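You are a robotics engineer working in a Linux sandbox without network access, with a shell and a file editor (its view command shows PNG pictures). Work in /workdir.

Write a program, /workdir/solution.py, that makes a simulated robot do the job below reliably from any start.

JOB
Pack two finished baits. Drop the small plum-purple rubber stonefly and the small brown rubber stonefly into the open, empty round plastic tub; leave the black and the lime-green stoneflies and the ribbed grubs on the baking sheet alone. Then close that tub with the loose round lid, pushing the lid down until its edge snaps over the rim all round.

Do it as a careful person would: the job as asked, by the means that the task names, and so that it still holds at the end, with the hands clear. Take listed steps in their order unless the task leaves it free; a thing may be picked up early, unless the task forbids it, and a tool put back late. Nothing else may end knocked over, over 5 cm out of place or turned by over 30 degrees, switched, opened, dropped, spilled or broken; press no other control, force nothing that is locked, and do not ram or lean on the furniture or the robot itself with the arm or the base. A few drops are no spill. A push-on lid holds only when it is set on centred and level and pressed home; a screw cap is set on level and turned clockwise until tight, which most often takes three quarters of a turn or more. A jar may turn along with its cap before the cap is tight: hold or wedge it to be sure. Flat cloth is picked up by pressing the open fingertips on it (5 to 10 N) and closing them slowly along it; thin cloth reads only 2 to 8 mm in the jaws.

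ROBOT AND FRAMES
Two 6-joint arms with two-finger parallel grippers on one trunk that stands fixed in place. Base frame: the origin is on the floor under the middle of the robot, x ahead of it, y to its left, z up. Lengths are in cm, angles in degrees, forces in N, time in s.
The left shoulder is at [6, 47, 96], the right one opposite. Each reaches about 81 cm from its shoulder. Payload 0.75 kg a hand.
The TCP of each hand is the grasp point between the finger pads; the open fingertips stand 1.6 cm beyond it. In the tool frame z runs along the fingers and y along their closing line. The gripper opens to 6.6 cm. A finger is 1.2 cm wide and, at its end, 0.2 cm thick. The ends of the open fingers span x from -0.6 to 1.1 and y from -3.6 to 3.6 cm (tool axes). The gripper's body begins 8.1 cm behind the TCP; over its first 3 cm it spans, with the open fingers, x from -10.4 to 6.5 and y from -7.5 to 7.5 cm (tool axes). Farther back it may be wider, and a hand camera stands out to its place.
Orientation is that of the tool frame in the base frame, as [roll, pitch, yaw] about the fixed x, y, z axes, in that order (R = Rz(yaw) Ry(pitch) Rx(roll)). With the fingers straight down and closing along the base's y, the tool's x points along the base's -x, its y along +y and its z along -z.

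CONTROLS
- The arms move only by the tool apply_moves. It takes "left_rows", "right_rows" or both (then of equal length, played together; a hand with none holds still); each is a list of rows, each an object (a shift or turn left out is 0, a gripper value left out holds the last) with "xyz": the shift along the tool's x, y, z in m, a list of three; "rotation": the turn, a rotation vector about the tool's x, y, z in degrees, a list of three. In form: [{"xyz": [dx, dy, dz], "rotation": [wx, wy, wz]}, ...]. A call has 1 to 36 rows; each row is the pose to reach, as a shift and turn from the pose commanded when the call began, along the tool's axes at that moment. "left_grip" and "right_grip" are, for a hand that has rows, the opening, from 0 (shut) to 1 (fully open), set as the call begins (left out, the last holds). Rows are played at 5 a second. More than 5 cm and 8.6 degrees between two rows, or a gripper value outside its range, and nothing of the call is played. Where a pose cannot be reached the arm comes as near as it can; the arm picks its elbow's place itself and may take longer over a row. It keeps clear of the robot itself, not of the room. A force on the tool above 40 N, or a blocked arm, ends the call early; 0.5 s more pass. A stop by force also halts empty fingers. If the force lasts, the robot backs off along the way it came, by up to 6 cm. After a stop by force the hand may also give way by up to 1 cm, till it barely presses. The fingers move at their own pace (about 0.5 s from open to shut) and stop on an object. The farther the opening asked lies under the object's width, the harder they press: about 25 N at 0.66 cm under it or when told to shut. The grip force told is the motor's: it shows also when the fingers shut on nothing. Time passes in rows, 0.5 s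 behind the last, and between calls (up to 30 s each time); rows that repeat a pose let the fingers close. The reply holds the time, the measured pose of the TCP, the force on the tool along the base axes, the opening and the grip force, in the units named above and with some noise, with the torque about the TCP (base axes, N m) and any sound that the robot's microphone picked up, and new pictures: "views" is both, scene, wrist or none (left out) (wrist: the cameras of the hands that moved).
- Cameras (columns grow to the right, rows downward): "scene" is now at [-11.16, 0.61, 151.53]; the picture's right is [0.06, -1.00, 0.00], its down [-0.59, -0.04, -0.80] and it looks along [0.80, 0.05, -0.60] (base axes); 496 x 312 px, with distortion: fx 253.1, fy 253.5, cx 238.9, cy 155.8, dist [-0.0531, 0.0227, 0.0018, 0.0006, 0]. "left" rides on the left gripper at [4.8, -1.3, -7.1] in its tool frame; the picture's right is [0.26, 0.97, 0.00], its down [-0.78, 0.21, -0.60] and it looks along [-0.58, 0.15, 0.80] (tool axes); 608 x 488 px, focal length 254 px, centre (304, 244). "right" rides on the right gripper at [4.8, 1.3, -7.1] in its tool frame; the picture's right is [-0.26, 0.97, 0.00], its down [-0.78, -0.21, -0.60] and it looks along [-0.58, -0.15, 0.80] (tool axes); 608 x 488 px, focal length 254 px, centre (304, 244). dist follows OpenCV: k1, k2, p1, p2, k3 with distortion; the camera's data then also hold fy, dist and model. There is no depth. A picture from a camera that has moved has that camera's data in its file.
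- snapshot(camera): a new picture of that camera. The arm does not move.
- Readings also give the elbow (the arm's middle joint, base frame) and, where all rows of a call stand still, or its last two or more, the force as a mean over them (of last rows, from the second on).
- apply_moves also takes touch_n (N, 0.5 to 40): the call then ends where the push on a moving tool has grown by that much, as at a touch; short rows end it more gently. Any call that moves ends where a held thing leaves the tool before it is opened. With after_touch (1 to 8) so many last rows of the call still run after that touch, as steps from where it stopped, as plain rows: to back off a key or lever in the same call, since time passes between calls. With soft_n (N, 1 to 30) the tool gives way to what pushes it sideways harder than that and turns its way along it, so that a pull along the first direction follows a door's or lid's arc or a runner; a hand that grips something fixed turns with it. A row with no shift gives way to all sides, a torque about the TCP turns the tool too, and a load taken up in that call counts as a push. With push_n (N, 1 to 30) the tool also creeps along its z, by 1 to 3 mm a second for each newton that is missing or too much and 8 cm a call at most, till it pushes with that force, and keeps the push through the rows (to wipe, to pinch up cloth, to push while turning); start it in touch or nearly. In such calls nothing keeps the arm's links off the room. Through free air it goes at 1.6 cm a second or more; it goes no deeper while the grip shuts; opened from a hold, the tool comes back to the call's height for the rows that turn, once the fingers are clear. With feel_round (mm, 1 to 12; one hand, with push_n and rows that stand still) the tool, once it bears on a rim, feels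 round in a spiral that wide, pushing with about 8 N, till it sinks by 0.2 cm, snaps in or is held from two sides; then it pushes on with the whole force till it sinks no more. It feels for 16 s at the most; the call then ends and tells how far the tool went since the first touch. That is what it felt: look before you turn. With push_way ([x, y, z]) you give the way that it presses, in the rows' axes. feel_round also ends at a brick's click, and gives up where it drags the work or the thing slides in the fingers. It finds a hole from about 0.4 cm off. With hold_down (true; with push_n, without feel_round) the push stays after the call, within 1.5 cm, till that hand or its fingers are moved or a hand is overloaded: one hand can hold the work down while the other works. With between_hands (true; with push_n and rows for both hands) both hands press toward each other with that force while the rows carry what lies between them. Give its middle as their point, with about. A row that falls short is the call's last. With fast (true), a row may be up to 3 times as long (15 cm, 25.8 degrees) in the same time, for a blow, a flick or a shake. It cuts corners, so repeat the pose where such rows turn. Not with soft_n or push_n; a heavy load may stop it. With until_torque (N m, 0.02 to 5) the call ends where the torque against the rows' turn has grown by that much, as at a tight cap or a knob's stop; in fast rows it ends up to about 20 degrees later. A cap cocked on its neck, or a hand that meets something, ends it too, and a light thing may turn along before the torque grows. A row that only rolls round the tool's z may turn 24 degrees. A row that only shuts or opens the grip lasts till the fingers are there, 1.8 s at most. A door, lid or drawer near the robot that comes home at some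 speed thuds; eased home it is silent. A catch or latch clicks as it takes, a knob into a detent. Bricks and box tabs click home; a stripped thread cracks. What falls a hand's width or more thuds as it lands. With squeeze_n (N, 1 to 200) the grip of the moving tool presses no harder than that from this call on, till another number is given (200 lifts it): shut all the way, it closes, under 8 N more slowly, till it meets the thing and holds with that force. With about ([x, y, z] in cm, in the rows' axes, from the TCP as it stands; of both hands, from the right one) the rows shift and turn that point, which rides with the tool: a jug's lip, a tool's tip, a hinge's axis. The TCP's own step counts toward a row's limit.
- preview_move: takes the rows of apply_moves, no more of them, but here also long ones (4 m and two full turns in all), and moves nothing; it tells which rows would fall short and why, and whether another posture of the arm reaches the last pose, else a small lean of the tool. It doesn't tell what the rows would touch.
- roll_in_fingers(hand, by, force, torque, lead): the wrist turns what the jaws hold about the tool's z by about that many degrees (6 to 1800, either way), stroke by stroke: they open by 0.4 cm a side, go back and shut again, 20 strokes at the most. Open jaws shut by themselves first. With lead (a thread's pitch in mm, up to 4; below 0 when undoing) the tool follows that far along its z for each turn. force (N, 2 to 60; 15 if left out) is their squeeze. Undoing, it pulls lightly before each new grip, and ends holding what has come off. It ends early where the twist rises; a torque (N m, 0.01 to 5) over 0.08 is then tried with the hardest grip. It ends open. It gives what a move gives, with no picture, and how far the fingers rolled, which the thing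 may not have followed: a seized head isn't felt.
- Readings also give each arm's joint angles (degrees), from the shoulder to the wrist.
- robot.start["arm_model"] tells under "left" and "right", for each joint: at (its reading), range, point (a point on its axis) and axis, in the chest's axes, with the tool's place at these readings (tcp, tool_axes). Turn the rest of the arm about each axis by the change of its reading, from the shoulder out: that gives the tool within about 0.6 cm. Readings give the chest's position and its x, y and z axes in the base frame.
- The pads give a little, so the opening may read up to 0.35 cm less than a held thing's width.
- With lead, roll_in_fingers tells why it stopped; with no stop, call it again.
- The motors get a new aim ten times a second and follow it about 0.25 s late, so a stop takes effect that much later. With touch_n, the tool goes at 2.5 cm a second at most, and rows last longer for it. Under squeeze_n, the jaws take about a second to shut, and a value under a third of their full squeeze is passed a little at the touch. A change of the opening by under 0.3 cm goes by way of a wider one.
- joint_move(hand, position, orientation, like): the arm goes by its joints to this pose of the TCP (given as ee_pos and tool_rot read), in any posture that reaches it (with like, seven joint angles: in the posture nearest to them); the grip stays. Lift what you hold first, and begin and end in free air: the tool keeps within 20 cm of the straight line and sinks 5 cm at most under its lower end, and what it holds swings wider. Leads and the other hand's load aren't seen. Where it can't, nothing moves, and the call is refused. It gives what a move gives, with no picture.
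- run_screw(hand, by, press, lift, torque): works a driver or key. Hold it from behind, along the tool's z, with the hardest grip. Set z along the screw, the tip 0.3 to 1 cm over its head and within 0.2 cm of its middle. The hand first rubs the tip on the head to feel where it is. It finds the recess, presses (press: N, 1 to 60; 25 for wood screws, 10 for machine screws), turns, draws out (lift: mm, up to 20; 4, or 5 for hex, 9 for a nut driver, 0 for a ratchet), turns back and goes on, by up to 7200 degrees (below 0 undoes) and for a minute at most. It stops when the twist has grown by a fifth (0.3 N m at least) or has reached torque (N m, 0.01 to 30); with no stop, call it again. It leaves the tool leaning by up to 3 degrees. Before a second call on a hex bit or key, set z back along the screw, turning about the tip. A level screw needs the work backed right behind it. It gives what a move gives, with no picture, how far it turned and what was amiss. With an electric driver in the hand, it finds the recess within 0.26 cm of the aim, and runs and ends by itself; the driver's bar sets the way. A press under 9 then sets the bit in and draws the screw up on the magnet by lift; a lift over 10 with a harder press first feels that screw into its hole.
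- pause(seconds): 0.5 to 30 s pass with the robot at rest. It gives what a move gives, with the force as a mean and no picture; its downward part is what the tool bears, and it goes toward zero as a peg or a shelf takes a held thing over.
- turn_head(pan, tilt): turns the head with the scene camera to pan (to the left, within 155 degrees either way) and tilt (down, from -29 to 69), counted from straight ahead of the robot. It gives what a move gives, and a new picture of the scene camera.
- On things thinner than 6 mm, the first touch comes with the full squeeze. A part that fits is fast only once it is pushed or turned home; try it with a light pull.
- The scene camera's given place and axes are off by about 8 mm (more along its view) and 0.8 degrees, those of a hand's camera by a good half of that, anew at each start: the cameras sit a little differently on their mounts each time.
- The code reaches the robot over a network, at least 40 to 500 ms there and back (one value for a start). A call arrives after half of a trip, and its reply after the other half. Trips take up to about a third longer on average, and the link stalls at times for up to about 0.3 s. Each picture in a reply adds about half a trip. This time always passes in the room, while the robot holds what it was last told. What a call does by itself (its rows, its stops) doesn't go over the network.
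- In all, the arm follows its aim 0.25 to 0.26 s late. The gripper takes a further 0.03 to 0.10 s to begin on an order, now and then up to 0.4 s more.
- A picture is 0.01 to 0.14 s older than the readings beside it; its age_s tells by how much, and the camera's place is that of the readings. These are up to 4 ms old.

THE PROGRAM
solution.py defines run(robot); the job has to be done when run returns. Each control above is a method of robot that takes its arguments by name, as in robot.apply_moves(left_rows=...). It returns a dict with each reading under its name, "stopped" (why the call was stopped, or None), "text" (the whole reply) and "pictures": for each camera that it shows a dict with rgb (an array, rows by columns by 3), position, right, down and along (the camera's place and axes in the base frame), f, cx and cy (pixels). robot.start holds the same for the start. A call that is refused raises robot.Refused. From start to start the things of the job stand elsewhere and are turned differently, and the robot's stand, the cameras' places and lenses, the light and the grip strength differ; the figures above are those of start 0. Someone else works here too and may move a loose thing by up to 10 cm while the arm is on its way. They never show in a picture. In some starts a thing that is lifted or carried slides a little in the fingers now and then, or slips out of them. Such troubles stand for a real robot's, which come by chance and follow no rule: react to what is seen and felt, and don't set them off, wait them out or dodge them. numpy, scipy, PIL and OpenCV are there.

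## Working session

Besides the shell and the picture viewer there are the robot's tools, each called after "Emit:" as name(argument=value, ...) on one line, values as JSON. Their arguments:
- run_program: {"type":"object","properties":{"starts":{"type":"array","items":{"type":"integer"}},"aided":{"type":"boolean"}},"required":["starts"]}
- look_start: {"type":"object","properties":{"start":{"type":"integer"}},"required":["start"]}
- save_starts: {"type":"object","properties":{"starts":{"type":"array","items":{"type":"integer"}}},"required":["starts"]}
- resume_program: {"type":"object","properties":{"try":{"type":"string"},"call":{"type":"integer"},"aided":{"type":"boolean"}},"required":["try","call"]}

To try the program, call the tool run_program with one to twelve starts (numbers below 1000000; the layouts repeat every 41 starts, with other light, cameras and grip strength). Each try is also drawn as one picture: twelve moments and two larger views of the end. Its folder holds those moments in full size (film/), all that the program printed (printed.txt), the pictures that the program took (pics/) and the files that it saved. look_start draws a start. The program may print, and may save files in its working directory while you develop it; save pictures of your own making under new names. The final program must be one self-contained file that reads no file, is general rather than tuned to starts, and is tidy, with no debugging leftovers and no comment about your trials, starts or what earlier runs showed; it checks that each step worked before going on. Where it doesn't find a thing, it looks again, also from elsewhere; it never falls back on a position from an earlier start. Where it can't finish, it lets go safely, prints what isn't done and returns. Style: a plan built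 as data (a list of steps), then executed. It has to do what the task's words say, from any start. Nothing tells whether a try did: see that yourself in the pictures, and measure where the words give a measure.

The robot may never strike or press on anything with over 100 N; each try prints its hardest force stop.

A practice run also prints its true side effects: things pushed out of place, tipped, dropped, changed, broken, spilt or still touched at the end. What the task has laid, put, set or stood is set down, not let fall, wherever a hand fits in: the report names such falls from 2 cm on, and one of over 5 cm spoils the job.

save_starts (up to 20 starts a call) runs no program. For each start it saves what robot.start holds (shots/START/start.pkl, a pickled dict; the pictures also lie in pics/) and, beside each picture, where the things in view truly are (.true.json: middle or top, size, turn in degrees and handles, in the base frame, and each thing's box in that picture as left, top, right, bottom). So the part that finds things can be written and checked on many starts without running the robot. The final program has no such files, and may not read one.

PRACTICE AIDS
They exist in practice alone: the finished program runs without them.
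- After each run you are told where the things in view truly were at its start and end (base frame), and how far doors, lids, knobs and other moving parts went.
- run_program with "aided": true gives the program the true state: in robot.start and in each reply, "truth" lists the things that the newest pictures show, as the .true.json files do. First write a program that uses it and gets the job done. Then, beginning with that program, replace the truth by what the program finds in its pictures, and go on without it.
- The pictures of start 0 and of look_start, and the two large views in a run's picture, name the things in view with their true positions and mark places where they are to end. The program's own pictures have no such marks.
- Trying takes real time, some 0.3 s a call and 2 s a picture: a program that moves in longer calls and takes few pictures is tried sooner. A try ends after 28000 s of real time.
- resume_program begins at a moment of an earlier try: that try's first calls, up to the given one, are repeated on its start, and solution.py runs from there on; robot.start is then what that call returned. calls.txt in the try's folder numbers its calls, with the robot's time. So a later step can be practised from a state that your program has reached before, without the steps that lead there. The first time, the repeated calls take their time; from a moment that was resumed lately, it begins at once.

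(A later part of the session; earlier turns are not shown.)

```bash
cd /workdir; cat dev/x23.py; cat src/d_job.py
```

```text
def exp(robot):
    job=Job(robot); arm=job.hand=job.arms[1]
    for a in job.arms: a.park()
    job.survey(); job.hover_over(job.lid); arm=job.hand; job.see_lid(); job.stand_over_lid(); arm=job.hand
    home=job.lid.copy(); T0=LT(job)[0]; out=unit(flat(home-SHOULDER[arm.side])); T=T0
    def slide(lean,roll,opening,beyond,shift,force=6):
        nonlocal T
        lid=home+flat(T-T0); pose=touching(lid+beyond*out+LID_HEIGHT*UP,pointing(bearing(out),lean,roll),opening)
        arm.travel(backed(pose,5.0)); arm.grip(opening); arm.settle(shifted(pose,1.5*UP),0.4); arm.press(force,2.4); a=arm.pose.tip
        arm.press(force,0.6,shifted(arm.pose,shift)); b=arm.pose.tip; arm.lift_off(2.0); arm.go(backed(pose,9.0)); arm.look()
        new=LT(job)[0]; r=flat_distance(new,T)/flat_distance(a,b); T=new
        return r,a[2]-pose.tip[2]
    for roll,opening in ((90,2.6),(90,0.4),(0,2.6)):
        for lean in (30,35,40,45,50):
            row=[]
            for beyond in (2,-2):
                if flat_distance(T,T0)>2.5: slide(22,0,2.6,0,flat(T0-T)+1.5*out)
                try: row.append('b%+d: %.2f dz%.2f'%(beyond,*slide(lean,roll,opening,beyond,-3.5*out)))
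                except Trouble as t: row.append('b%+d: %s'%(beyond,str(t)[-30:])); arm.lift_off(2.0)
            say('roll',roll,'op',opening,'lean',lean,*row)
# ---------------------------------------------------------------- postures

def shortfall(value, wanted):
    """A cost that is nothing at `wanted` and grows steeply toward zero."""
    return 10 * max(0.0, 1 - value / wanted) ** 2


def stretch(arm, poses):
    """A cost for a nearly straight elbow, which grows each time that the arm is stopped."""
    elbow = min(inverse(arm.side, pose, 1)[2] for pose in poses)
    return shortfall(elbow - STRAIGHT_ELBOW, BENT_ELBOW + 5 * arm.stops - STRAIGHT_ELBOW)


def cheapest(options, what):
    """The option of least cost among tuples (cost, ...), without its cost."""
    best = min(options, key=lambda option: option[0], default=None)
    if best is None:
        raise Trouble(f"no posture to {what}")
    return best[1:]


def downward_postures(arm, place, yaws):
    """(cost, pose) for each yaw at which the hand reaches `place` and can look at it."""
    for yaw, lean in product(yaws, LEANS):
        pose = Pose(place, pointing(yaw, lean))
        way = [backed(pose, LOOK_DISTANCE), shifted(pose, 3.5 * UP), pose]
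        room = joint_room(arm.side, way, 1)
        if room > 3:
            yield shortfall(room, 20) + stretch(arm, way) + (lean / 25) ** 2, pose


def outward_yaws(arm, place, half=30):
    return bearing(place - SHOULDER[arm.side]) + span(half, 15)


def looking_options(arms, place):
    """Postures to look down at `place`, at best with the hand turned as the arm points."""
    for arm, veer in product(arms, (0, 30, -30)):
        for cost, pose in downward_postures(arm, place, outward_yaws(arm, place, 0) + veer):
            yield cost + abs(veer) / 30, arm, pose


def hover_options(arms, place):
    """Postures to look at `place`; one that seems just out of reach is seen from short of it."""
    return list(looking_options(arms, place)) or [
        option for arm in arms
        for option in looking_options([arm], place - 4 * unit(flat(place - SHOULDER[arm.side])))]


def tub_options(arms, tub):
    """Postures to look into the tub, in which the hand also reaches its far half."""
    for arm in arms:
        yield from looking_options([arm], tub + 4 * UP + unit(flat(tub - SHOULDER[arm.side])))


def grasp_options(arms, fly, tub):
    """Postures to grasp the fly across its body, for an arm that also reaches the tub."""
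    place, (fingers, body) = fly.place, hand_points(FLY_OPENING)
    for arm in arms:
        onward = min((cost for cost, _, _ in tub_options([arm], tub + UP)), default=50)
        for skew, half_turn in product(span(50, 10), (0, 180)):
            yaw = fly.yaw + skew + half_turn
            aside = wrap(yaw - bearing(place - SHOULDER[arm.side]))
            for cost, pose in downward_postures(arm, place, [yaw] if abs(aside) < 115 else []):
                room = min(tub_room(placed(np.vstack([fingers, body]), pose), tub),
                           placed(body, pose)[:, 2].min() - place[2] - 1.0)
                yield (cost + onward + (skew / 22) ** 2 + (aside / 100) ** 2
                       + shortfall(room, 2.0), arm, pose)


def release_options(arm, axes, tub, lying):
    """(cost, pose over the rim, pose inside) for letting a fly go low down, clear of the wall."""
    fingers, body = hand_points(RELEASE_OPENING)
    for offset in grid(span(2.0, 0.5), span(2.0, 0.5), [0.0]):
        entry, aside = Pose(tub + offset + (TUB_HEIGHT + 1.5) * UP, axes), np.hypot(*offset[:2])
        if aside > 2.1 or joint_room(arm.side, [entry], arm.bend) < 1:
            continue
        gap = min((flat_distance(place, offset) for place in lying), default=3.0)
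        cost = (aside / 4) ** 2 + 0.3 * shortfall(gap, 3.0) + stretch(arm, [entry])
        for height in np.arange(1.2, 4.8, 0.4):
            pose = Pose(tub + offset + height * UP, axes)
            room = min(tub_room(placed(fingers, pose), tub, inside=True),
                       tub_room(placed(body, pose), tub) - 0.5)
            yield cost + (height / 2) ** 2 + shortfall(room, 0.9), entry, pose


def slide_options(arm, start, shift, tub):
    """Postures to slide the lid; fingers that lean far grip it only when turned flat."""
    points = np.vstack(hand_points(SLIDE_OPENING))
    for yaw, lean in product(outward_yaws(arm, start), LEANS):
        pose = touching(start, pointing(yaw, lean, 0 if lean <= 25 else 90), SLIDE_OPENING)
        way = [backed(pose, 7.0), shifted(pose, 2.5 * UP), pose]
        way += between(pose, shifted(pose, shift))
        room = joint_room(arm.side, way, 1)
        if room > 3:
            gap = min(tub_room(placed(points, at), tub) for at in way)
            yield (shortfall(room, 20) + stretch(arm, way) + (lean / 25) ** 2
                   + shortfall(gap, 2.0), pose)


def edge_options(arms, lid, edge):
    """Postures that show the lid and the bench's edge near it, but not the bench's front."""
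    place = lid - ((lid - edge.point) @ edge.inward) * edge.inward
    outline = circles(((LID_RADIUS + 1.0, LID_HEIGHT / 2),), 24)
    line = place + span(20, 1.0)[:, None] * np.cross(UP, edge.inward)
    sights = ((lid + outline, 1.0), (place + BRINK * edge.inward + outline, 1.0),
              (line[flat_distance(line, place) > LID_RADIUS], 0.6))
    for arm, aside, lean, offset in product(arms, (-90, 90), LEANS, (5.0, 6.5, 8.0)):
        axes = pointing(bearing(edge.inward), lean, aside)
        camera = place + edge.inward + offset * axes[:, 0] + 20 * UP
        pose = Pose(camera + axes @ (TIP - arm.eye.position), axes)
        room = joint_room(arm.side, [pose], 1)
        if room > 3:
            hidden = sum(shortfall(arm.in_sight(pose, points), share) for points, share in sights)
            yield shortfall(room, 30) + (lean / 25) ** 2 + hidden, arm, pose


def edgewise(side, yaw, pitch):
    """Tool axes with the jaws one over the other and the camera on the upper side."""
    return pointing(yaw, 90 - pitch, 90 if side == "right" else -90)


def pinch_pose(side, lid, yaw):
    """Where the hand pinches the `lid`, which then still leans on its far edge."""
    axes, rotation = edgewise(side, yaw, PINCH_PITCH), tilt_to(lid.axis)
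    height = LID_HEIGHT / 2 + 2 * LID_RADIUS * np.sin(np.radians(PINCH_PITCH))
    return Pose(lid.foot + rotation @ ((BITE - LID_RADIUS) * heading(yaw) + height * UP),
                rotation @ axes)


def pinched_lid(side, droop=0.0):
    """The lid between the jaws of an edgewise hand, in tool axes from their tip."""
    upper = UP @ edgewise(side, 0, 0)
    rotation = turn(droop * np.cross(upper, UP))
    return Round(rotation @ (LID_RADIUS * UP - LID_HEIGHT / 2 * upper) - BITE * UP,
                 rotation @ upper, 0.0)


def carried(lid, pose):
    return Round(placed(lid.foot, pose), pose.axes @ lid.axis, lid.support)


def in_hand(lid, pose):
    return Round((lid.foot - pose.tip) @ pose.axes, lid.axis @ pose.axes, lid.support)


def droop_of(held):
    """The angle by which a lid that is given in tool axes hangs down from the fingers."""
    return np.degrees(np.arcsin(held.axis[2]))


def hook_pose(side, tub, yaw, held, stage):
    """Where the hand holds the lid's far skirt by the tub's rim, at a `stage` of its way."""
    gap, height, _ = stage
    axes = edgewise(side, yaw, max(HOOK_TILT - droop_of(held), PINCH_PITCH))
    skirt = held.foot + SKIRT_RADIUS * unit(UP - held.axis[2] * held.axis)
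    tip = (TUB_RADIUS + gap) * heading(yaw) + (TUB_HEIGHT + height) * UP - axes @ skirt
    return Pose(tub.foot + tilt_to(tub.axis) @ tip, tilt_to(tub.axis) @ axes)


def lowering_poses(side, tub, yaw, rim=TUB_HEIGHT):
    """The way on which the lower finger, ever steeper, lets the lid's edge slip off it."""
    level = [touching((rim + height) * UP - (TUB_RADIUS + gap) * heading(yaw),
                      edgewise(side, yaw, pitch), LOOSE_OPENING) for gap, height, pitch in LOWERING]
    rotation = tilt_to(tub.axis)
    return [Pose(tub.foot + rotation @ tip, rotation @ axes) for tip, axes in level]


def sighting_pose(side, tub, yaw):
    """Where the hand, turned as for hooking, sees the lid on the `tub` from the side."""
    return Pose(tub + 9 * UP - 11.5 * heading(yaw), edgewise(side, yaw, HOOK_TILT))


def overlooking(pose):
    """The pose from which the hand sees the lid or the tub ahead of it."""
    return shifted(backed(pose, 4.0), 7.0 * UP)


def hook_options(side, bend, tub, yaw):
    """(cost, yaw, first pose) for the headings near `yaw` along which the lid can be hooked on."""
    for way in yaw + span(70, 10):
        level, drooping = (hook_pose(side, standing(tub), way, pinched_lid(side, droop), HOOKING[2])
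                           for droop in (0, 25))
        leaving = lowering_poses(side, standing(tub), way)
        room = joint_room(side, [overlooking(level), drooping, level, *leaving,
                                 overlooking(leaving[-1]), sighting_pose(side, tub, way)], bend)
        if room > 5:
            yield shortfall(room, 30) + abs(way - yaw) / 100, way, overlooking(level)


def carry_options(arms, lids, tub, inward):
    """Ways to pinch the lid at one of the places `lids` and take it to the tub."""
    points = np.vstack(hand_points(JAW))
    for arm, bend, skew in product(arms, (1, -1), span(30, 10)):
        yaw = bearing(inward) + skew
        hooks = sorted(hook_options(arm.side, bend, tub, yaw), key=lambda option: option[0])
        for (hook_cost, _, arrival), (lid_cost, lid) in product(hooks[:1], lids):
            pinch = pinch_pose(arm.side, standing(lid), yaw)
            poses = [backed(pinch, 5), pinch, overlooking(pinch)]
            room = joint_room(arm.side, poses + between(poses[2], arrival, 8, 15), bend)
            if room > 5:
                gap = min(tub_room(placed(points, pose), tub) for pose in poses)
                yield (hook_cost + lid_cost + shortfall(room, 30) + shortfall(gap, 3.0)
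                       + (skew / 35) ** 2 + shortfall(backed(pinch, 27).tip[0] + 12, 10),
                       arm, bend, lid, yaw)


def nudge_pose(lid, way, axes, advance):
    """Where the fingers stand when, rising, they have pushed the `lid` by `advance` along `way`."""
    backs, depth = np.arange(0, 4, 0.1), (1.0 - 0.45 * max(advance, 0)) * UP
    fingers = np.vstack([finger_points(side, PRESS_OPENING, backs) for side in (-1, 1)])
    fingers = (fingers - TIP) @ axes.T - depth
    reach = LID_RADIUS + (fingers[fingers[:, 2] < 0.5] @ way).max()
    return Pose(lid + (advance - reach) * way - depth, axes)


def nudge_options(arms, lid, way):
    """Postures to push the lid along `way`, at best with fingers that lean that way."""
    place = lid - (LID_RADIUS + 2.5) * way
    for arm in arms:
        for cost, pose in downward_postures(arm, place, outward_yaws(arm, place, 60)):
            poses = [backed(Pose(lid + UP, pose.axes), LOOK_DISTANCE), overlooking(pose),
                     shifted(pose, 5 * way), shifted(pose, -2 * UP)]
            if joint_room(arm.side, poses, 1) > 3:
                yield cost - 3 * pose.axes[:, 2] @ way + abs(pose.axes[:, 1] @ way), arm, pose


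def search_place(unseen, tub, random):
    """A place amid many `unseen` ones near the tub; chance makes each search look anew."""
    worth = (flat_distance(unseen[:, None], unseen) < 8) @ np.exp(-flat_distance(unseen, tub) / 20)
    return unseen[(worth * random.uniform(0.8, 1.0, len(unseen))).argmax()]


def nearest(flies, place):
    return min(flies, key=lambda fly: flat_distance(fly.place, place), default=None)


# ---------------------------------------------------------------- the job

Hooking = namedtuple("Hooking", "arm bend yaw tub")


class Job:
    def __init__(self, robot):
        self.link = Link(robot)
        self.arms = [Arm(self.link, side) for side in SHOULDER]
        self.hand = self.arms[0]  # the arm at work
        self.tub = self.lid = self.edge = None  # as last seen
        self.flies, self.packed = [], {}  # as last seen, on the bench and in the tub
        self.failures = Counter()  # of each step, since it last worked
        self.bench, self.random = None, np.random.default_rng(0)  # places to search
        self.way_back = None  # to put back what is held: poses before and after the jaws open
        self.held = None  # the lid, as it lies in the fingers
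        self.hooked = None  # how the lid was put on, and the tub as that hand saw it
        self.slope = self.stray = np.zeros(3)  # the lid's tilt on the tub; how far that has slid

    def choose(self, options, what):
        """The cheapest option; after repeated failures chance varies it, for a fresh view."""
        spread = 3.0 * (max([1, *self.failures.values()]) - 1)
        varied = ((cost + spread * self.random.uniform(), *rest) for cost, *rest in options)
        return cheapest(varied, what)

    def bring(self, arm, pose, bend=1):
        """Takes `arm` to `pose`, once the other one is out of the way; empty jaws open."""
        for other in self.arms:
            if other is not arm:
                other.park()
        self.hand = arm
        arm.travel(pose, bend)
        if arm.opening < JAW - 0.2 and not self.way_back:
            arm.grip(JAW)

    def hover_over(self, place):
        arm, pose = self.choose(hover_options(self.arms, place), "look there")
        self.bring(arm, backed(pose, LOOK_DISTANCE))
        return arm

    def survey(self):
        """Finds the tub, the lid, the bench's front edge and likely flies with the head."""
        for arm in self.arms:
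            arm.park()
        for pan in (0, 25, -25):
            view = View(self.link.call("turn_head", pan=pan, tilt=45)["pictures"]["scene"])
            tub, lid = (find_round(view, shape, WORK_MIDDLE, WORK_RADIUS, 0.02, 0.3)
< truncated lines 305-353 >
...es of the fly, shuts them and lifts it."""
        if kind in self.packed:
            return
        fly = self.find_fly(kind)
        arm, grasp = self.choose(grasp_options(self.arms, fly, self.tub), "grasp the fly")
        above, across = backed(grasp, LOOK_DISTANCE), unit(flat(grasp.axes[:, 1]))
        self.bring(arm, above)
        fly = self.see_fly_again(fly)
        inland = np.clip(1.2 * fly.inland @ across, -0.7, 0.7) * across
        arm.grip(FLY_OPENING)
        for tries_left in (2, 1, 0):
            arm.settle(shifted(touching(fly.place + inland, grasp.axes), 3.0 * UP), 0.4)
            fly = self.see_fly_again(fly)
            grasp = touching(fly.place + inland, grasp.axes)
            arm.settle(shifted(grasp, 1.2 * UP), 0.3)
            arm.press(6, 2.4)
            miss = arm.pose.tip - grasp.tip
            if np.linalg.norm(miss) < 0.4 or not tries_left:
                break
            fly = fly._replace(place=fly.place + miss[2] * UP)  # the bench's height, as felt
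            arm.lift_off(2.0)
        arm.ease_off()
        self.shut_on(f"the {kind} stonefly", FLY_SQUEEZE)
        self.way_back = [above, shifted(arm.pose, 0.5 * UP)], [above]
        arm.lift_off(2.0)
        arm.go(above)
        self.check_hold(f"the {kind} stonefly")

    def shut_on(self, what, squeeze=200):
        """Shuts the jaws, and opens them again unless they stop at the width of `what`."""
        arm, opening = self.hand, self.hand.opening
        arm.grip(0.0, squeeze)
        if not HELD[0] < arm.opening < HELD[1]:
            arm.grip(min(opening, JAW))
            raise Trouble(f"the jaws did not shut on {what}")

    def check_hold(self, what):
        if not HELD[0] < self.hand.opening < HELD[1]:
            raise Trouble(f"{what} is not in the fingers")

    def see_tub(self, view):
        tub = find_round(view, TUB, self.tub, 12.0, 1.0, 4.0)
        if tub is None:
            raise Trouble("the tub is no longer where it was")
        self.tub = tub.foot
        return tub

    def stand_over_tub(self, arms):
        """Stands one of the `arms` over the tub, and returns its picture from there."""
        for _ in range(3):
            aim = self.tub
            arm, pose = self.choose(tub_options(arms, aim), "reach the tub")
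            self.bring(arm, backed(pose, LOOK_DISTANCE - 1))
            view = arm.look()
            if np.linalg.norm(self.see_tub(view).foot - aim) < 3.0:
                return view
        raise Trouble("the tub does not stay in its place")

    def look_into_tub(self, arms=None):
        self.packed.update(find_flies_in_tub(self.stand_over_tub(arms or self.arms), self.tub))

    def drop_fly(self, kind):
        """Takes the fly down into the tub, lets it go and sees that it lies there."""
        if kind in self.packed:
            return
        arm = self.hand
        self.stand_over_tub([arm])
        above = arm.pose
        entry, release = cheapest(release_options(arm, above.axes, self.tub, self.packed.values()),
                                  "reach into the tub")
        arm.settle(entry, 0.3)
        arm.go(release, 1.0)
        self.check_hold(f"the {kind} stonefly")
        arm.grip(RELEASE_OPENING)
        self.way_back = None
        arm.go(entry, 1.0)
        arm.go(above)
        self.flies = [fly for fly in self.flies if fly.kind != kind]
        self.look_into_tub([arm])
        if kind not in self.packed:
            raise Trouble(f"the {kind} stonefly is not to be seen in the tub")

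    def see_lid(self, radius=12.0, tilt_doubt=4.0):
        """Finds the lid near where it was; if too little of it shows, from farther off."""
        for retreat in (0.0, 4.0):
            if retreat:
                self.hand.go(backed(self.hand.pose, retreat))
            view = self.hand.look()
            lid = find_round(view, LID, self.lid, radius, 1.0, tilt_doubt)
            if lid and lid.support > PLAIN:
                self.lid = lid.foot
                return view, lid
        raise Trouble("the lid is no longer where it was")

    def depth_of(self, place):
        return (place - self.edge.point) @ self.edge.inward

    def brink_places(self):
        """(cost, place) for the places at the bench's edge to which the lid can be slid."""
        inward = self.edge.inward
        for aside in span(16, 4):
            place = self.lid + (BRINK - self.depth_of(self.lid)) * inward + aside * np.cross(
                UP, inward)
            gap = (flat_distance(np.linspace(self.lid, place, 12)[1:], self.tub).min()
                   - LID_RADIUS - TUB_FLOOR_RADIUS)
            yield (aside / 12) ** 2 + 3 * shortfall(gap, 4.0), place

    def slide_lid(self, shift, beyond):
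        """Slides the lid under the fingertips, set down `beyond` cm past its middle."""
        arm, start = self.hand, self.lid + beyond * self.edge.inward + LID_HEIGHT * UP
        pose, = cheapest(slide_options(arm, start, shift, self.tub), "slide the lid")
        arm.travel(backed(pose, 7.0))
        arm.grip(SLIDE_OPENING)
        arm.settle(shifted(pose, 1.5 * UP), 0.4)
        arm.press(6, 2.4)
        arm.press(6, 0.6, shifted(arm.pose, shift))
        arm.lift_off(2.0)
        self.lid = self.lid + shift

    def slide_lid_near_edge(self):
        """Slides the lid toward a part of the edge from which a hand can take it to the tub."""
        if self.depth_of(self.lid) > NEAR_EDGE:
            self.stand_over_lid()
            _, _, place, _ = cheapest(carry_options(
                self.arms, list(self.brink_places()), self.tub, self.edge.inward), "take the lid")
            self.slide_lid(place + 5.0 * self.edge.inward - self.lid, -2.0)

    def slide_lid_over_edge(self):
        """Sees lid and edge in one close picture, then slides the lid till it hangs over."""
        for _ in range(2):
            arm, pose = self.choose(edge_options(self.arms, self.lid, self.edge), "see the edge")
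            self.bring(arm, pose)
            view, lid = self.see_lid()
            view.level_by(lid)
            edge = find_front_edge(view, self.lid, bearing(self.edge.inward) + span(8, 1.0), 25)
            if edge is None or (self.lid - edge.point) @ edge.inward > NEAR_EDGE + 1:
                raise Trouble("the lid does not lie near the bench's edge")
            self.edge = edge
        for _ in range(4):
            if self.depth_of(self.lid) < BRINK + BRINK_SLACK:
                return
            self.slide_lid((BRINK - self.depth_of(self.lid)) * edge.inward, 2.0)
            self.bring(arm, pose)
            self.see_lid()
        raise Trouble("the lid does not follow the fingers")

    def pinch_lid(self):
        """Brings the open jaws round the lid's edge by sight, shuts them and lifts it."""
        aim = self.lid
        arm, bend, _, yaw = self.choose(carry_options(
            self.arms, [(0, aim)], self.tub, self.edge.inward), "pinch the lid")
        self.bring(arm, overlooking(pinch_pose(arm.side, standing(aim), yaw)), bend)
        _, lid = self.see_lid()
        if flat_distance(lid.foot, aim) > 5.0:
            raise Trouble("the lid has been moved")
        arm.settle(backed(pinch_pose(arm.side, lid, yaw), 3.0), 0.4)
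        for _ in range(6):
            lid = fit_round(arm.look(), LID, lid, doubt(0.4, 0.4, 3.0))
            if lid.support < PLAIN:
                raise Trouble("the lid is no longer where it was")
            pinch = pinch_pose(arm.side, lid, yaw)
            error = (pinch.tip - arm.pose.tip) @ pinch.axes
            if abs(error[2]) < 0.15 and np.hypot(*error[:2]) < 0.4:
                break
            arm.follow([pinch], 0.5, touch_n=25)
        else:
            raise Trouble("the fingers don't come to rest at the lid's edge")
        self.shut_on("the lid")
        self.held, self.hooked, self.stray = pinched_lid(arm.side), None, np.zeros(3)
        inward = self.edge.inward * max(
            run for run in range(7) if not run or flat_distance(
                lid.foot + run * self.edge.inward, self.tub) > LID_RADIUS + TUB_RADIUS + 1)
        way = lowering_poses(arm.side, lid._replace(foot=lid.foot + inward), yaw, 0.0)
        self.way_back = [overlooking(way[0]), shifted(way[0], 2.3 * UP)], way
        low = shifted(arm.pose, 1.8 * UP)
        arm.follow([low, shifted(low, inward), shifted(low, inward + 9 * UP)])
        self.see_held_lid()

    def see_held_lid(self):
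        """Sees how the lid lies in the fingers; returns the picture with the lid masked."""
        arm = self.hand
        self.check_hold("the lid")
        view, pose = arm.look(), arm.pose
        fingers, view.hidden = view.hidden, np.zeros_like(view.hidden)
        lid = fit_held_lid(view, carried(self.held, pose), pose)
        margin = 0.1 if self.held.support else 0.0  # in favour of how it was last seen
        for droop in (0, 10, 20, 30):
            if lid.support < CLEAR:
                other = fit_held_lid(view, carried(pinched_lid(arm.side, droop), pose), pose)
                if other.support > lid.support + margin:
                    lid, margin = other, 0.0
        if lid.support > PLAIN:
            self.held = in_hand(lid, pose)
        lid = carried(self.held, pose)
        view.hidden = fingers
        view.hide(lid.foot + circles(sum(LID, ()), 30) @ tilt_to(lid.axis).T)
        return view

    def steer_lid(self, tub, yaw):
        """Takes the lid through the stages of hooking; tells whether the tub stayed in sight."""
        arm = self.hand
        for stage in HOOKING:
            arm.settle(hook_pose(arm.side, tub, yaw, self.held, stage), 0.25, stage[-1])
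            tub = fit_round(self.see_held_lid(), TUB, tub, doubt(0.5, 0.5, 3.0))
            if tub.support < 0.25:
                arm.go(shifted(arm.pose, 3 * UP), 1.0)
                return False
            self.hooked = Hooking(arm, arm.bend, yaw, tub)
        return True

    def hook_lid(self):
        """Dips the lid's far skirt behind the tub's rim and draws it back against it."""
        arm = self.hand
        for _ in range(4):
            aim = self.tub
            yaw, arrival = cheapest(hook_options(
                arm.side, arm.bend, aim, bearing(arm.pose.axes[:, 2])), "take the lid to the tub")
            arm.go(arrival)
            tub = self.see_tub(self.see_held_lid())
            if not self.held.support:
                raise Trouble("the lid does not lie well in the fingers")
            if np.linalg.norm(tub.foot - aim) < 3.0 and self.steer_lid(tub, yaw):
                return
        raise Trouble("the tub does not stay in its place")

    def let_lid_down(self):
        """The lower finger lowers the lid's near edge onto the rim and slips out."""
        arm, _, yaw, tub = self.hooked
        way = lowering_poses(arm.side, tub, yaw)
        self.way_back = None
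        arm.grip(LOOSE_OPENING)
        for pose in way:
            arm.go(pose, 0.4)
        arm.go(overlooking(way[-1]))

    def sight_lid(self):
        """Sees from the side how the lid lies on the tub."""
        if not self.hooked:
            raise Trouble("the lid has not been put on the tub")
        arm, bend, yaw, tub = self.hooked
        pose, seat = sighting_pose(arm.side, tub.foot, yaw), tub.foot + SEAT_HEIGHT * tub.axis
        self.bring(arm, shifted(pose, 6 * UP), bend)
        arm.go(pose)
        view = arm.look()
        arm.go(shifted(pose, 6 * UP))
        lid = max((fit_round(view, LID, tub._replace(foot=seat + self.stray - drag * heading(yaw)),
                             doubt(1.0, 0.4, 4.0)) for drag in (-1, 1, 3)),
                  key=lambda fit: fit.support)
        if lid.support < PLAIN:
            raise Trouble("the lid does not lie on the tub")
        self.lid = lid.foot
        self.slope, self.stray = flat(lid.axis - tub.axis), flat(lid.foot - seat)

    def nudge_lid(self, way):
        """Pushes the lid on the tub a little along `way`, after a close look at that edge."""
        for _ in range(2):
            arm, pose = cheapest(nudge_options(self.arms, self.lid, way), "nudge the lid")
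            self.bring(arm, backed(Pose(self.lid + UP, pose.axes), LOOK_DISTANCE))
            _, lid = self.see_lid(5.0, 6.0)
        arm.grip(PRESS_OPENING)
        for height in (6.0, 3.0):
            arm.settle(shifted(nudge_pose(lid.foot, way, pose.axes, -1.0), height * UP), 0.4)
            lid = fit_round(arm.look(), LID, lid, doubt(0.6, 0.6, 3.0))
        if lid.support < 0.15:
            raise Trouble("the lid's edge is not to be seen")
        start, touch, end = (nudge_pose(lid.foot, way, pose.axes, advance)
                             for advance in (-1.0, 0.0, 1.3))
        arm.settle(shifted(start, 2.5 * UP), 0.3)
        arm.settle(start, 0.3, 1.0)
        arm.follow([touch, end], 0.3)
        arm.follow([start, overlooking(pose)], 1.0)

    def level_lid(self):
        """Pushes a cocked lid at its low side, till its skirt drops over the rim all round."""
        for _ in range(3):
            if np.degrees(np.linalg.norm(self.slope)) > LEVEL and not self.snapped:
                self.nudge_lid(-unit(self.slope))
                self.sight_lid()

    @property
    def snapped(self):
        return "snap" in self.link.heard

    def stand_over_lid(self):
        for _ in range(3):
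            aim = self.lid
            self.hover_over(aim)
            self.see_lid()
            if np.linalg.norm(self.lid - aim) < 3.0:
                return self.hand
        raise Trouble("the lid does not stay in its place")

    def return_tub(self):
        """Slides the tub back by its lid if it has strayed from its place."""
        if np.linalg.norm(self.stray) > STRAY:
            self.stand_over_lid()
            self.slide_lid(-self.stray, 0.0)
            self.stray = np.zeros(3)

    def press_lid(self):
        """Presses the lid's middle and lets go, each time harder, till the snap is heard."""
        for force in PRESS_FORCES:
            arm = self.stand_over_lid()
            above = arm.pose
            arm.grip(PRESS_OPENING)
            arm.settle(touching(self.lid + (LID_HEIGHT + 1.3) * UP, above.axes), 0.3)
            arm.press(force, 3.0)
            arm.lift_off(2.0)
            arm.go(above)
            if self.snapped:
                return
        raise Trouble("the lid did not snap")

    def let_go(self):
        """Puts back what the working hand still holds, and draws the hand clear."""
        arm, way_back, self.way_back = self.hand, self.way_back, None
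        if way_back and arm.opening > HELD[0]:
            (above, low), leaving = way_back
            self.hooked = None
            arm.lift_off(2.0)
            arm.rise()
            arm.travel(raised(arm.side, above), arm.bend)
            arm.go(above)
            arm.go(low, 1.0)
            arm.grip(LOOSE_OPENING)
            for pose in leaving:
                arm.go(pose, 0.6)
        if arm.pose.tip[2] < BENCH + 9:
            arm.withdraw(4.0)
            arm.rise()
```

```bash
cd /workdir; cat src/a_head.py; sed -n 222,285p src/d_job.py; cat src/e_plan.py
```

```text
"""Pack the plum and the brown stonefly into the open tub and snap its lid on.

The lid is wider than the jaws, so it is slid over the bench's front edge, pinched
there, hooked over the tub's far rim, let down and pressed until it snaps.
Lengths are in cm, angles in degrees, and places in the robot's base frame.
"""
from collections import Counter, namedtuple
from itertools import product

import cv2
import numpy as np
from scipy.ndimage import gaussian_filter, gaussian_filter1d, map_coordinates
from scipy.spatial.transform import Rotation

UP = np.array([0.0, 0.0, 1.0])
BENCH = 94.0  # height datum of the bench top; each hand is levelled against it by sight

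# Round things, as convex parts, each given by the (radius, height) of its circles.
LID = (((5.7, 0.0), (5.7, 0.2)), ((5.6, 0.2), (5.49, 1.2)))
TUB = (((4.24, 0.36), (4.99, 4.86)), ((5.1, 4.86), (5.1, 5.9)))
LID_RADIUS, LID_HEIGHT, SKIRT_RADIUS, SEAT_HEIGHT = 5.7, 1.2, 5.4, 5.1
TUB_RADIUS, TUB_HEIGHT, TUB_FLOOR_RADIUS = 5.1, 5.9, 4.0

# The hand, in its tool frame.
JAW = 6.6
TIP = np.array([0.4, 0.0, 1.6])  # middle between the fingers' ends
TIP_X = (0.94, -0.09)  # corners of a finger's end
FLARE = (0.195, 0.5, -0.18)  # growth per cm behind the end: camera side, outward, far side

# The arms: six joints each, with the elbow above and a ball wrist.
SHOULDER = {"left": np.array([6.0, 47.0, 96.0]), "right": np.array([6.0, -47.0, 96.0])}
JOINT_SIGNS = {"left": np.array([-1, 1, 1, -1, 1, -1]), "right": np.ones(6)}
JOINT_LOW = np.array([-170, -100, 17, -170, -100, -170])
JOINT_HIGH = np.array([170, 67, 160, 170, 123, 170])
UPPER_ARM, FOREARM, ELBOW_OFFSET = 30.59, 30.0, 11.23
HAND = np.array([0.0, 0.0, 20.0])  # from the wrist to the TCP
# Degrees by which a joint trails its command, rising and falling: unloaded, and per cm of lever.
TRAIL = np.array([[-0.11, -0.53, -0.05, -0.18, -0.27, -0.13], [0.14, 0.05, 0.82, 0.14, 0.23, 0.2]])
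TRAIL_BY_LEVER = np.array([[0, 0.017, 0, 0.08, 0.065, 0], [0, 0.052, 0, 0.08, 0.065, 0]])
STIFFNESS, LIGHT_TOUCH = 16.0, 11.0  # N per cm; N, as read with the joints' friction
EASY_REACH = 57.0  # of the wrist, with the elbow well bent
STRAIGHT_ELBOW, BENT_ELBOW = 28, 55  # at the first, friction alone reads as the force limit
PARK = np.array([24.0, 0.0, 20.0])  # from the shoulder
TRAVEL_HEIGHT = BENCH + 18

WORK_MIDDLE, WORK_RADIUS = np.array([45.0, 0.0, BENCH]), 45.0  # what the arms reach
SEARCH_RADIUS, SEARCH_LOOKS = 40.0, 12  # round the tub
LOOK_DISTANCE, LEANS = 11.0, range(0, 51, 5)
FLY_OPENING, RELEASE_OPENING, FLY_SQUEEZE = 3.0, 1.6, 15
HELD = (0.15, 1.6)  # the openings at which a fly or the lid is in the jaws
SLIDE_OPENING, PRESS_OPENING = 2.6, 0.4
NEAR_EDGE = 11.0
BRINK, BRINK_SLACK = 1.5, 0.8  # how far the lid's middle stays on the bench when it hangs over
BITE = 1.9  # of the fingertips over the lid's edge: it can droop, but not swing out
PINCH_PITCH, HOOK_TILT = 5, 21
# The lid's far skirt by the tub's rim: gap beyond it, height over it, cm a row.
HOOKING = ((1.1, 3.5, 2.5), (1.1, 1.2, 1.0), (1.1, -0.6, 0.7), (-0.2, -0.65, 0.3))
# The lower fingertip by the tub's rim: gap before it, height over it, the hand's pitch.
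LOWERING = ((-0.6, 1.3, 29), (0.4, 0.9, 35), (1.4, 0.8, 41), (2.4, 0.7, 46), (4.2, 0.6, 50))
LOOSE_OPENING = 3.6
LEVEL = 3.5  # the most that a seated lid seems to tilt
STRAY = 3.0  # the farthest that the tub may be left from its place
PRESS_FORCES = (13, 15, 17)
PLAIN, CLEAR = 0.48, 0.65  # shares of an outline that must be seen to go by it, and to be sure
LIT = 0.85  # how bright the bench's top is at least, seen from the head, as a share of the usual
ATTEMPTS = 6  # in a row, at each step


class Trouble(Exception):
    """A step did not work; the plan says where to take the job up again."""


class Refusal(Trouble):
    """The robot refused a call and did not move."""


# ---------------------------------------------------------------- geometry

def unit(v):
    return np.asarray(v, float) / np.linalg.norm(v, axis=-1, keepdims=True)


def flat(v):
    return np.array([v[0], v[1], 0.0])


def flat_distance(a, b):
    return np.linalg.norm((a - b)[..., :2], axis=-1)


def at_height(p, z):
    return np.array([p[0], p[1], z])


def heading(yaw):
    return np.array([np.cos(np.radians(yaw)), np.sin(np.radians(yaw)), 0.0])


def bearing(v):
    return np.degrees(np.arctan2(v[1], v[0]))


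def wrap(angle, period=360.0):
    return (angle + period / 2) % period - period / 2


def turn(vector):
    return Rotation.from_rotvec(vector, degrees=True).as_matrix()


def turn_vector(matrix):
    return Rotation.from_matrix(matrix).as_rotvec(degrees=True)


def tilt_to(axis):
    """The least rotation that takes the upright to `axis`."""
    about = np.cross(UP, axis)
    sine = np.linalg.norm(about)
    return turn(about * np.degrees(np.arctan2(sine, axis[2])) / max(sine, 1e-9))


def about_y(angle):
    c, s = np.cos(np.radians(angle)), np.sin(np.radians(angle))
    return np.array([[c, 0, s], [0, 1, 0], [-s, 0, c]])


def about_z(angle):
    c, s = np.cos(np.radians(angle)), np.sin(np.radians(angle))
    return np.array([[c, -s, 0], [s, c, 0], [0, 0, 1]])


def pointing(yaw, lean, roll=0.0):
    """Tool axes with the fingers leaning from straight down toward `yaw`."""
    return about_z(yaw) @ about_y(180 - lean) @ about_z(roll)


def circles(shape, count):
    a = np.linspace(0, 2 * np.pi, count, endpoint=False)
    return np.concatenate([np.c_[r * np.cos(a), r * np.sin(a), np.full(count, z)]
                           for r, z in shape])


def grid(*axes):
    return np.stack(np.meshgrid(*axes, indexing="ij"), -1).reshape(-1, len(axes))


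def span(half, step):
    return np.arange(-half, half + step / 2, step)


            poses = [backed(Pose(lid + UP, pose.axes), LOOK_DISTANCE), overlooking(pose),
                     shifted(pose, 5 * way), shifted(pose, -2 * UP)]
            if joint_room(arm.side, poses, 1) > 3:
                yield cost - 3 * pose.axes[:, 2] @ way + abs(pose.axes[:, 1] @ way), arm, pose


def search_place(unseen, tub, random):
    """A place amid many `unseen` ones near the tub; chance makes each search look anew."""
    worth = (flat_distance(unseen[:, None], unseen) < 8) @ np.exp(-flat_distance(unseen, tub) / 20)
    return unseen[(worth * random.uniform(0.8, 1.0, len(unseen))).argmax()]


def nearest(flies, place):
    return min(flies, key=lambda fly: flat_distance(fly.place, place), default=None)


# ---------------------------------------------------------------- the job

Hooking = namedtuple("Hooking", "arm bend yaw tub")


class Job:
    def __init__(self, robot):
        self.link = Link(robot)
        self.arms = [Arm(self.link, side) for side in SHOULDER]
        self.hand = self.arms[0]  # the arm at work
        self.tub = self.lid = self.edge = None  # as last seen
        self.flies, self.packed = [], {}  # as last seen, on the bench and in the tub
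        self.failures = Counter()  # of each step, since it last worked
        self.bench, self.random = None, np.random.default_rng(0)  # places to search
        self.way_back = None  # to put back what is held: poses before and after the jaws open
        self.held = None  # the lid, as it lies in the fingers
        self.hooked = None  # how the lid was put on, and the tub as that hand saw it
        self.slope = self.stray = np.zeros(3)  # the lid's tilt on the tub; how far that has slid

    def choose(self, options, what):
        """The cheapest option; after repeated failures chance varies it, for a fresh view."""
        spread = 3.0 * (max([1, *self.failures.values()]) - 1)
        varied = ((cost + spread * self.random.uniform(), *rest) for cost, *rest in options)
        return cheapest(varied, what)

    def bring(self, arm, pose, bend=1):
        """Takes `arm` to `pose`, once the other one is out of the way; empty jaws open."""
        for other in self.arms:
            if other is not arm:
                other.park()
        self.hand = arm
        arm.travel(pose, bend)
        if arm.opening < JAW - 0.2 and not self.way_back:
            arm.grip(JAW)

    def hover_over(self, place):
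        arm, pose = self.choose(hover_options(self.arms, place), "look there")
        self.bring(arm, backed(pose, LOOK_DISTANCE))
        return arm

    def survey(self):
        """Finds the tub, the lid, the bench's front edge and likely flies with the head."""
        for arm in self.arms:
            arm.park()
        for pan in (0, 25, -25):
            view = View(self.link.call("turn_head", pan=pan, tilt=45)["pictures"]["scene"])
            tub, lid = (find_round(view, shape, WORK_MIDDLE, WORK_RADIUS, 0.02, 0.3)
                        for shape in (TUB, LID))
# ---------------------------------------------------------------- the plan

Step = namedtuple("Step", "name action arguments again")  # again: the step to go back to

PLAN = [
    Step("find the things", Job.survey, (), "find the things"),
    Step("look into the tub", Job.look_into_tub, (), "find the things"),
    Step("pick up the plum stonefly", Job.pick_fly, ("plum",), "find the things"),
    Step("drop the plum stonefly", Job.drop_fly, ("plum",), "find the things"),
    Step("pick up the brown stonefly", Job.pick_fly, ("brown",), "find the things"),
    Step("drop the brown stonefly", Job.drop_fly, ("brown",), "find the things"),
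    Step("slide the lid near the edge", Job.slide_lid_near_edge, (), "find the things"),
    Step("slide the lid over the edge", Job.slide_lid_over_edge, (), "find the things"),
    Step("pinch the lid", Job.pinch_lid, (), "find the things"),
    Step("hook the lid on the tub", Job.hook_lid, (), "look at the lid"),
    Step("let the lid down", Job.let_lid_down, (), "look at the lid"),
    Step("look at the lid", Job.sight_lid, (), "find the things"),
    Step("level the lid", Job.level_lid, (), "keep the tub in its place"),
    Step("keep the tub in its place", Job.return_tub, (), "press the lid home"),
    Step("press the lid home", Job.press_lid, (), "look at the lid"),
]


def worked(name, action, *arguments):
    """Does the action; a picture that defeats the reckoning counts as a trouble like any other."""
    try:
        action(*arguments)
    except (Trouble, ValueError, IndexError, cv2.error) as trouble:
        print(f"{name}: {trouble}")
        return False
    return True


def run(robot):
    job, names = Job(robot), [step.name for step in PLAN]
    index = 0
    while index < len(PLAN) and job.failures[names[index]] < ATTEMPTS:
        step = PLAN[index]
        if worked(step.name, step.action, job, *step.arguments):
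            job.failures[step.name] = 0
            index += 1
            continue
        worked("let go", job.let_go)
        job.failures[step.name] += 1
        if job.failures[step.name] < ATTEMPTS:
            index = names.index(step.again)
    for arm in job.arms:
        worked("clear the hand", arm.park)
    print("not done: " + ", ".join(names[index:]) if index < len(PLAN) else "done")
```

```bash
cd /workdir; cat src/c_arm.py
```

```text
# ---------------------------------------------------------------- arms

Pose = namedtuple("Pose", "tip axes")


def forward(side, q):
    """The pose of the fingertips at the joint angles `q`."""
    swivel = about_z(q[0])
    forearm = swivel @ about_y(q[1] + q[2])
    wrist = (SHOULDER[side] + UPPER_ARM * (swivel @ about_y(q[1] + ELBOW_OFFSET))[:, 2]
             + FOREARM * forearm[:, 2])
    axes = forearm @ about_z(q[3]) @ about_y(q[4]) @ about_z(q[5])
    return Pose(wrist + axes @ (HAND + TIP), axes)


def inverse(side, pose, bend):
    """Joint angles for `pose`, with the wrist bent to the side `bend` (1 or -1)."""
    wrist = pose.tip - pose.axes @ (HAND + TIP) - SHOULDER[side]
    cosine = (wrist @ wrist - UPPER_ARM ** 2 - FOREARM ** 2) / (2 * UPPER_ARM * FOREARM)
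    elbow = np.arccos(np.clip(cosine, -1, 1))
    upper = np.degrees(np.arctan2(np.hypot(wrist[0], wrist[1]), wrist[2]) - np.arctan2(
        FOREARM * np.sin(elbow), UPPER_ARM + FOREARM * np.cos(elbow)))
    swivel, elbow = bearing(wrist), np.degrees(elbow)
    rest = (about_z(swivel) @ about_y(upper + elbow)).T @ pose.axes
    return np.array([swivel, upper - ELBOW_OFFSET, elbow + ELBOW_OFFSET,
                     bearing(bend * rest[:, 2]),
                     bend * np.degrees(np.arccos(np.clip(rest[2, 2], -1, 1))),
                     bearing(bend * rest[2] * [-1, 1, 0])])


def trails(side, q):
    """How far each joint trails its command at `q`, when it rises and when it falls."""
    heights = np.array([backed(forward(side, q + change), 16).tip[2]
                        for change in np.eye(7, 6, -1)])
    return TRAIL + TRAIL_BY_LEVER * np.degrees(heights[0] - heights[1:])


def joint_room(side, poses, bend):
    """Degrees that the poses leave to the nearest joint limit or to a straight wrist."""
    q = np.array([inverse(side, pose, bend) for pose in poses])
    if len(q) > 1 and abs(np.diff(q, axis=0)).max() > 150:
        return -1.0
    return min((q - JOINT_LOW).min(), (JOINT_HIGH - q).min(), abs(q[:, 4]).min() - 5)


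def between(a, b, step=3.0, angle=6.0):
    """Poses on the straight way from `a` to `b`, at most `step` and `angle` apart."""
    rotation = turn_vector(b.axes @ a.axes.T)
    count = int(max(np.linalg.norm(b.tip - a.tip) / step, np.linalg.norm(rotation) / angle)) + 1
    return [Pose(a.tip + (b.tip - a.tip) * t, turn(rotation * t) @ a.axes)
            for t in np.arange(1, count + 1) / count]


def shifted(pose, shift):
    return Pose(pose.tip + shift, pose.axes)


def backed(pose, distance):
    return shifted(pose, -distance * pose.axes[:, 2])


def touching(place, axes, opening=0.0):
    """The pose in which the lowest part of the fingers' ends is at `place`."""
    return Pose(place + axes @ [0.75 * axes[2, 0], opening / 2 * np.tanh(8 * axes[2, 1]), 0], axes)


def raised(side, pose):
    """The pose at travel height, drawn in toward the shoulder as far as reach needs."""
    pose = Pose(at_height(pose.tip, max(pose.tip[2], TRAVEL_HEIGHT)), pose.axes)
    wrist = pose.tip - pose.axes @ (HAND + TIP) - SHOULDER[side]
    excess = np.linalg.norm(flat(wrist)) - np.sqrt(EASY_REACH ** 2 - wrist[2] ** 2)
    return shifted(pose, -max(excess, 0) * unit(flat(wrist)))


def finger_points(side, opening, backs):
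    """Corners of a finger's sections at `backs` cm behind its end, in the tool frame."""
    return np.array([[x + flare * back, side * (opening / 2 + out * (0.2 + FLARE[1] * back)),
                      TIP[2] - back]
                     for back in backs for x, flare in zip(TIP_X, FLARE[::2]) for out in (0, 1)])


def hand_points(opening):
    """Points on the fingers and on the parts behind them, measured from the tip."""
    fingers = [finger_points(side, opening, np.arange(0, 9.1, 0.75)) for side in (-1, 1)]
    body = grid(np.linspace(-10.4, 6.5, 9), np.linspace(-7.5, 7.5, 8), [-8.1])
    camera = grid([3.2, 6.5], span(3.4, 1.7), [0.0])
    camera[:, 2] = -7.1 + 0.75 * (camera[:, 0] - 4.8)
    return np.vstack(fingers) - TIP, np.vstack([body, camera]) - TIP


def placed(points, pose):
    return pose.tip + points @ pose.axes.T


def tub_room(points, foot, inside=False):
    """The least gap between the points and the tub's wall, seen from outside or inside."""
    radius, height = flat_distance(points, foot), points[:, 2] - foot[2]
    gap = radius - np.interp(height, (0, TUB_HEIGHT), (TUB_FLOOR_RADIUS, TUB_RADIUS))
    gap = -gap if inside else gap
    over = np.hypot(gap if inside else np.maximum(gap, 0), height - TUB_HEIGHT)
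    return np.where(height > TUB_HEIGHT, over, gap).min()


class Link:
    """The robot with its newest readings and all that its microphone has heard."""

    def __init__(self, robot):
        self.robot, self.reply, self.heard = robot, robot.start, ""

    def call(self, control, **arguments):
        try:
            reply = getattr(self.robot, control)(**arguments)
        except self.robot.Refused as refusal:
            raise Refusal(f"{control} was refused: {refusal}") from refusal
        self.reply = {**self.reply, **reply}
        self.heard += "".join(line for line in reply["text"].splitlines() if "heard" in line)
        return self.reply


class Arm:
    """One arm. Its soft joints trail their commands, so it aims ahead by that much."""

    def __init__(self, link, side):
        self.link, self.side, self.bend = link, side, 1
        self.command = None  # the commanded pose, while it is known
        self.mount, self.mount_contrast = np.zeros(3), 0.0
        self.parked, self.stops = False, 0
        self.eye = self.tool_view(link.reply["pictures"][side])  # to plan looks with
        for finger in (-1, 1):
            self.eye.hide(finger_points(finger, JAW, (0.0, 7.0)))

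    def reading(self, name):
        return self.link.reply[f"{self.side}_{name}"]

    @property
    def pose(self):
        axes = Rotation.from_euler("xyz", self.reading("tool_rot"), degrees=True).as_matrix()
        return Pose(self.reading("ee_pos") + axes @ TIP, axes)

    @property
    def opening(self):
        return self.reading("opening")

    def joints(self, pose):
        return inverse(self.side, pose, self.bend)

    def swing(self, pose, bend):
        """Goes to `pose` by the joints, which also makes the commanded pose known."""
        like = inverse(self.side, pose, bend) * JOINT_SIGNS[self.side]
        self.command = None
        reply = self.link.call(
            "joint_move", hand=self.side, position=(pose.tip - pose.axes @ TIP).tolist(),
            orientation=Rotation.from_matrix(pose.axes).as_euler("xyz", degrees=True).tolist(),
            like=np.insert(like, 2, 0.0).tolist())
        self.bend = 1 if self.reading("joint angles")[5] > 0 else -1
        if reply["stopped"]:
            raise Trouble(f"the {self.side} arm was stopped: {reply['stopped']}")
        self.command = pose

    def swing_over(self, goal, bend):
        """Swings to `goal` at travel height: at once or, if that is refused, in stages."""
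        self.rise()
        start, goal = self.joints(self.pose), raised(self.side, goal)
        try:
            self.swing(goal, bend)
        except Refusal:
            for q in np.linspace(start, inverse(self.side, goal, bend), 5)[1:]:
                if abs(q[4]) > 5:
                    self.swing(raised(self.side, forward(self.side, q)), np.sign(q[4]))

    def play(self, commands, **options):
        """Plays the commanded poses as rows."""
        commands = [pose for a, b in zip([self.command] + commands, commands)
                    for pose in between(a, b, 4.0, 8.0)]
        for first in range(0, len(commands), 36):
            start, part = self.command, commands[first:first + 36]
            origin = start.tip - start.axes @ TIP
            rows = [{"xyz": ((pose.tip - pose.axes @ TIP - origin) @ start.axes / 100).tolist(),
                     "rotation": turn_vector(start.axes.T @ pose.axes).tolist()} for pose in part]
            reply = self.link.call("apply_moves", **{f"{self.side}_rows": rows}, **options)
            self.command = self.pose if reply["stopped"] else part[-1]
            if reply["stopped"]:
                self.stops += 1
                raise Trouble(f"the {self.side} arm was stopped: {reply['stopped']}")

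    def commands_along(self, poses):
        """The commands that lead through `poses`; the first takes up the joints' slack."""
        last = self.joints(self.pose)
        trail, commands = last - self.joints(self.command), []
        beyond = np.clip(trail - trails(self.side, last), [[-0.7], [0]], [[0], [0.7]])
        for pose in poses:
            q = self.joints(pose)
            change = np.where(abs(q - last) > 0.08, q - last, 0)
            trail = np.select([change > 0, change < 0], list(trails(self.side, q) + beyond), trail)
            if not commands:
                commands.append(forward(self.side, last - trail))
            commands.append(forward(self.side, q - trail))
            last = last + change
        return commands

    def follow(self, goals, step=2.5, **options):
        """Goes in straight lines through the `goals`, by `step` cm a row."""
        poses = [pose for a, b in zip([self.pose, *goals], goals) for pose in between(a, b, step)]
        if joint_room(self.side, poses, self.bend) < 0:
            raise Trouble(f"the {self.side} arm can't reach there")
        commands = self.commands_along(poses)
        self.play(commands + commands[-1:] * 2, **options)

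    def go(self, goal, step=2.5):
        self.follow([goal], step)

    def settle(self, goal, tolerance=0.2, step=2.5):
        """Goes to `goal` and corrects till the readings agree."""
        for _ in range(4):
            self.go(goal, step)
            if np.linalg.norm(self.pose.tip - goal.tip) < tolerance:
                break

    def rise(self):
        """Goes up to travel height, or as near to it as the arm can."""
        self.play(between(self.command, raised(self.side, self.command), 2.5))

    def travel(self, goal, bend=1):
        """Goes to a pose that lies clear above the things on the bench."""
        self.parked = False
        if self.command is None:
            self.swing(self.pose, self.bend)
        if bend != self.bend or joint_room(self.side, between(self.pose, goal), bend) < 5:
            self.swing_over(goal, bend)
        self.go(goal)

    def park(self):
        if not self.parked:
            self.travel(Pose(SHOULDER[self.side] + PARK, pointing(0, 0)))
            self.parked = True

    def grip(self, opening, squeeze=200):
        self.play([self.command] * 2, squeeze_n=squeeze, **{f"{self.side}_grip": opening / JAW})

    def press(self, force, seconds, goal=None):
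        """Presses down with `force`, standing still or sliding to `goal`."""
        commands = self.commands_along(between(self.pose, goal, 0.6)) if goal else [self.command]
        self.play(commands + commands[-1:] * int(5 * seconds), push_n=force,
                  push_way=(-UP @ self.command.axes).tolist())

    def ease_off(self):
        """Takes most of a press's load off the fingertips, but leaves them in touch."""
        rise = np.clip((self.reading("force")[2] - LIGHT_TOUCH) / STIFFNESS, 0, 0.7)
        self.play([shifted(self.command, rise * UP)] * 2)

    def lift_off(self, height):
        """Rises from a press, after which the commanded height is not known."""
        goal = self.pose.tip[2] + height
        for _ in range(6):
            missing = goal - self.pose.tip[2]
            if missing < 0.4:
                break
            self.play(between(self.command, shifted(self.command, missing * UP), 1.0))
        self.swing(self.pose, self.bend)

    def withdraw(self, distance):
        """Backs off along the fingers, after which the commanded pose is known again."""
        self.command = self.command or self.pose
        self.play(between(self.command, backed(self.command, distance), 1.0))
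        self.swing(self.pose, self.bend)

    def tool_view(self, picture):
        """A picture of the hand's camera, placed in the tool frame."""
        tip, axes = self.pose
        position = (picture["position"] - tip) @ axes + TIP
        return View(picture, position, axes.T @ camera_axes(picture))

    def in_sight(self, pose, points):
        """The share of the points that the camera would see past the open fingers at `pose`."""
        return self.eye.sees(self.eye.project((points - pose.tip) @ pose.axes + TIP)).mean()

    def look(self):
        """A picture of the hand's camera, with its mount corrected and the fingers masked."""
        picture = self.link.call("snapshot", camera=self.side)["pictures"][self.side]
        if self.opening > JAW - 0.2 and self.mount_contrast < 0.7:
            mount, contrast = mount_offset(self.tool_view(picture), self.opening)
            if contrast > self.mount_contrast:
                self.mount, self.mount_contrast = mount, contrast
        view = View(picture, picture["position"] + self.pose.axes @ self.mount)
        for finger in (-1, 1):
            view.hide(placed(finger_points(finger, self.opening, (0.0, 7.0)) - TIP, self.pose))
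        return view
```

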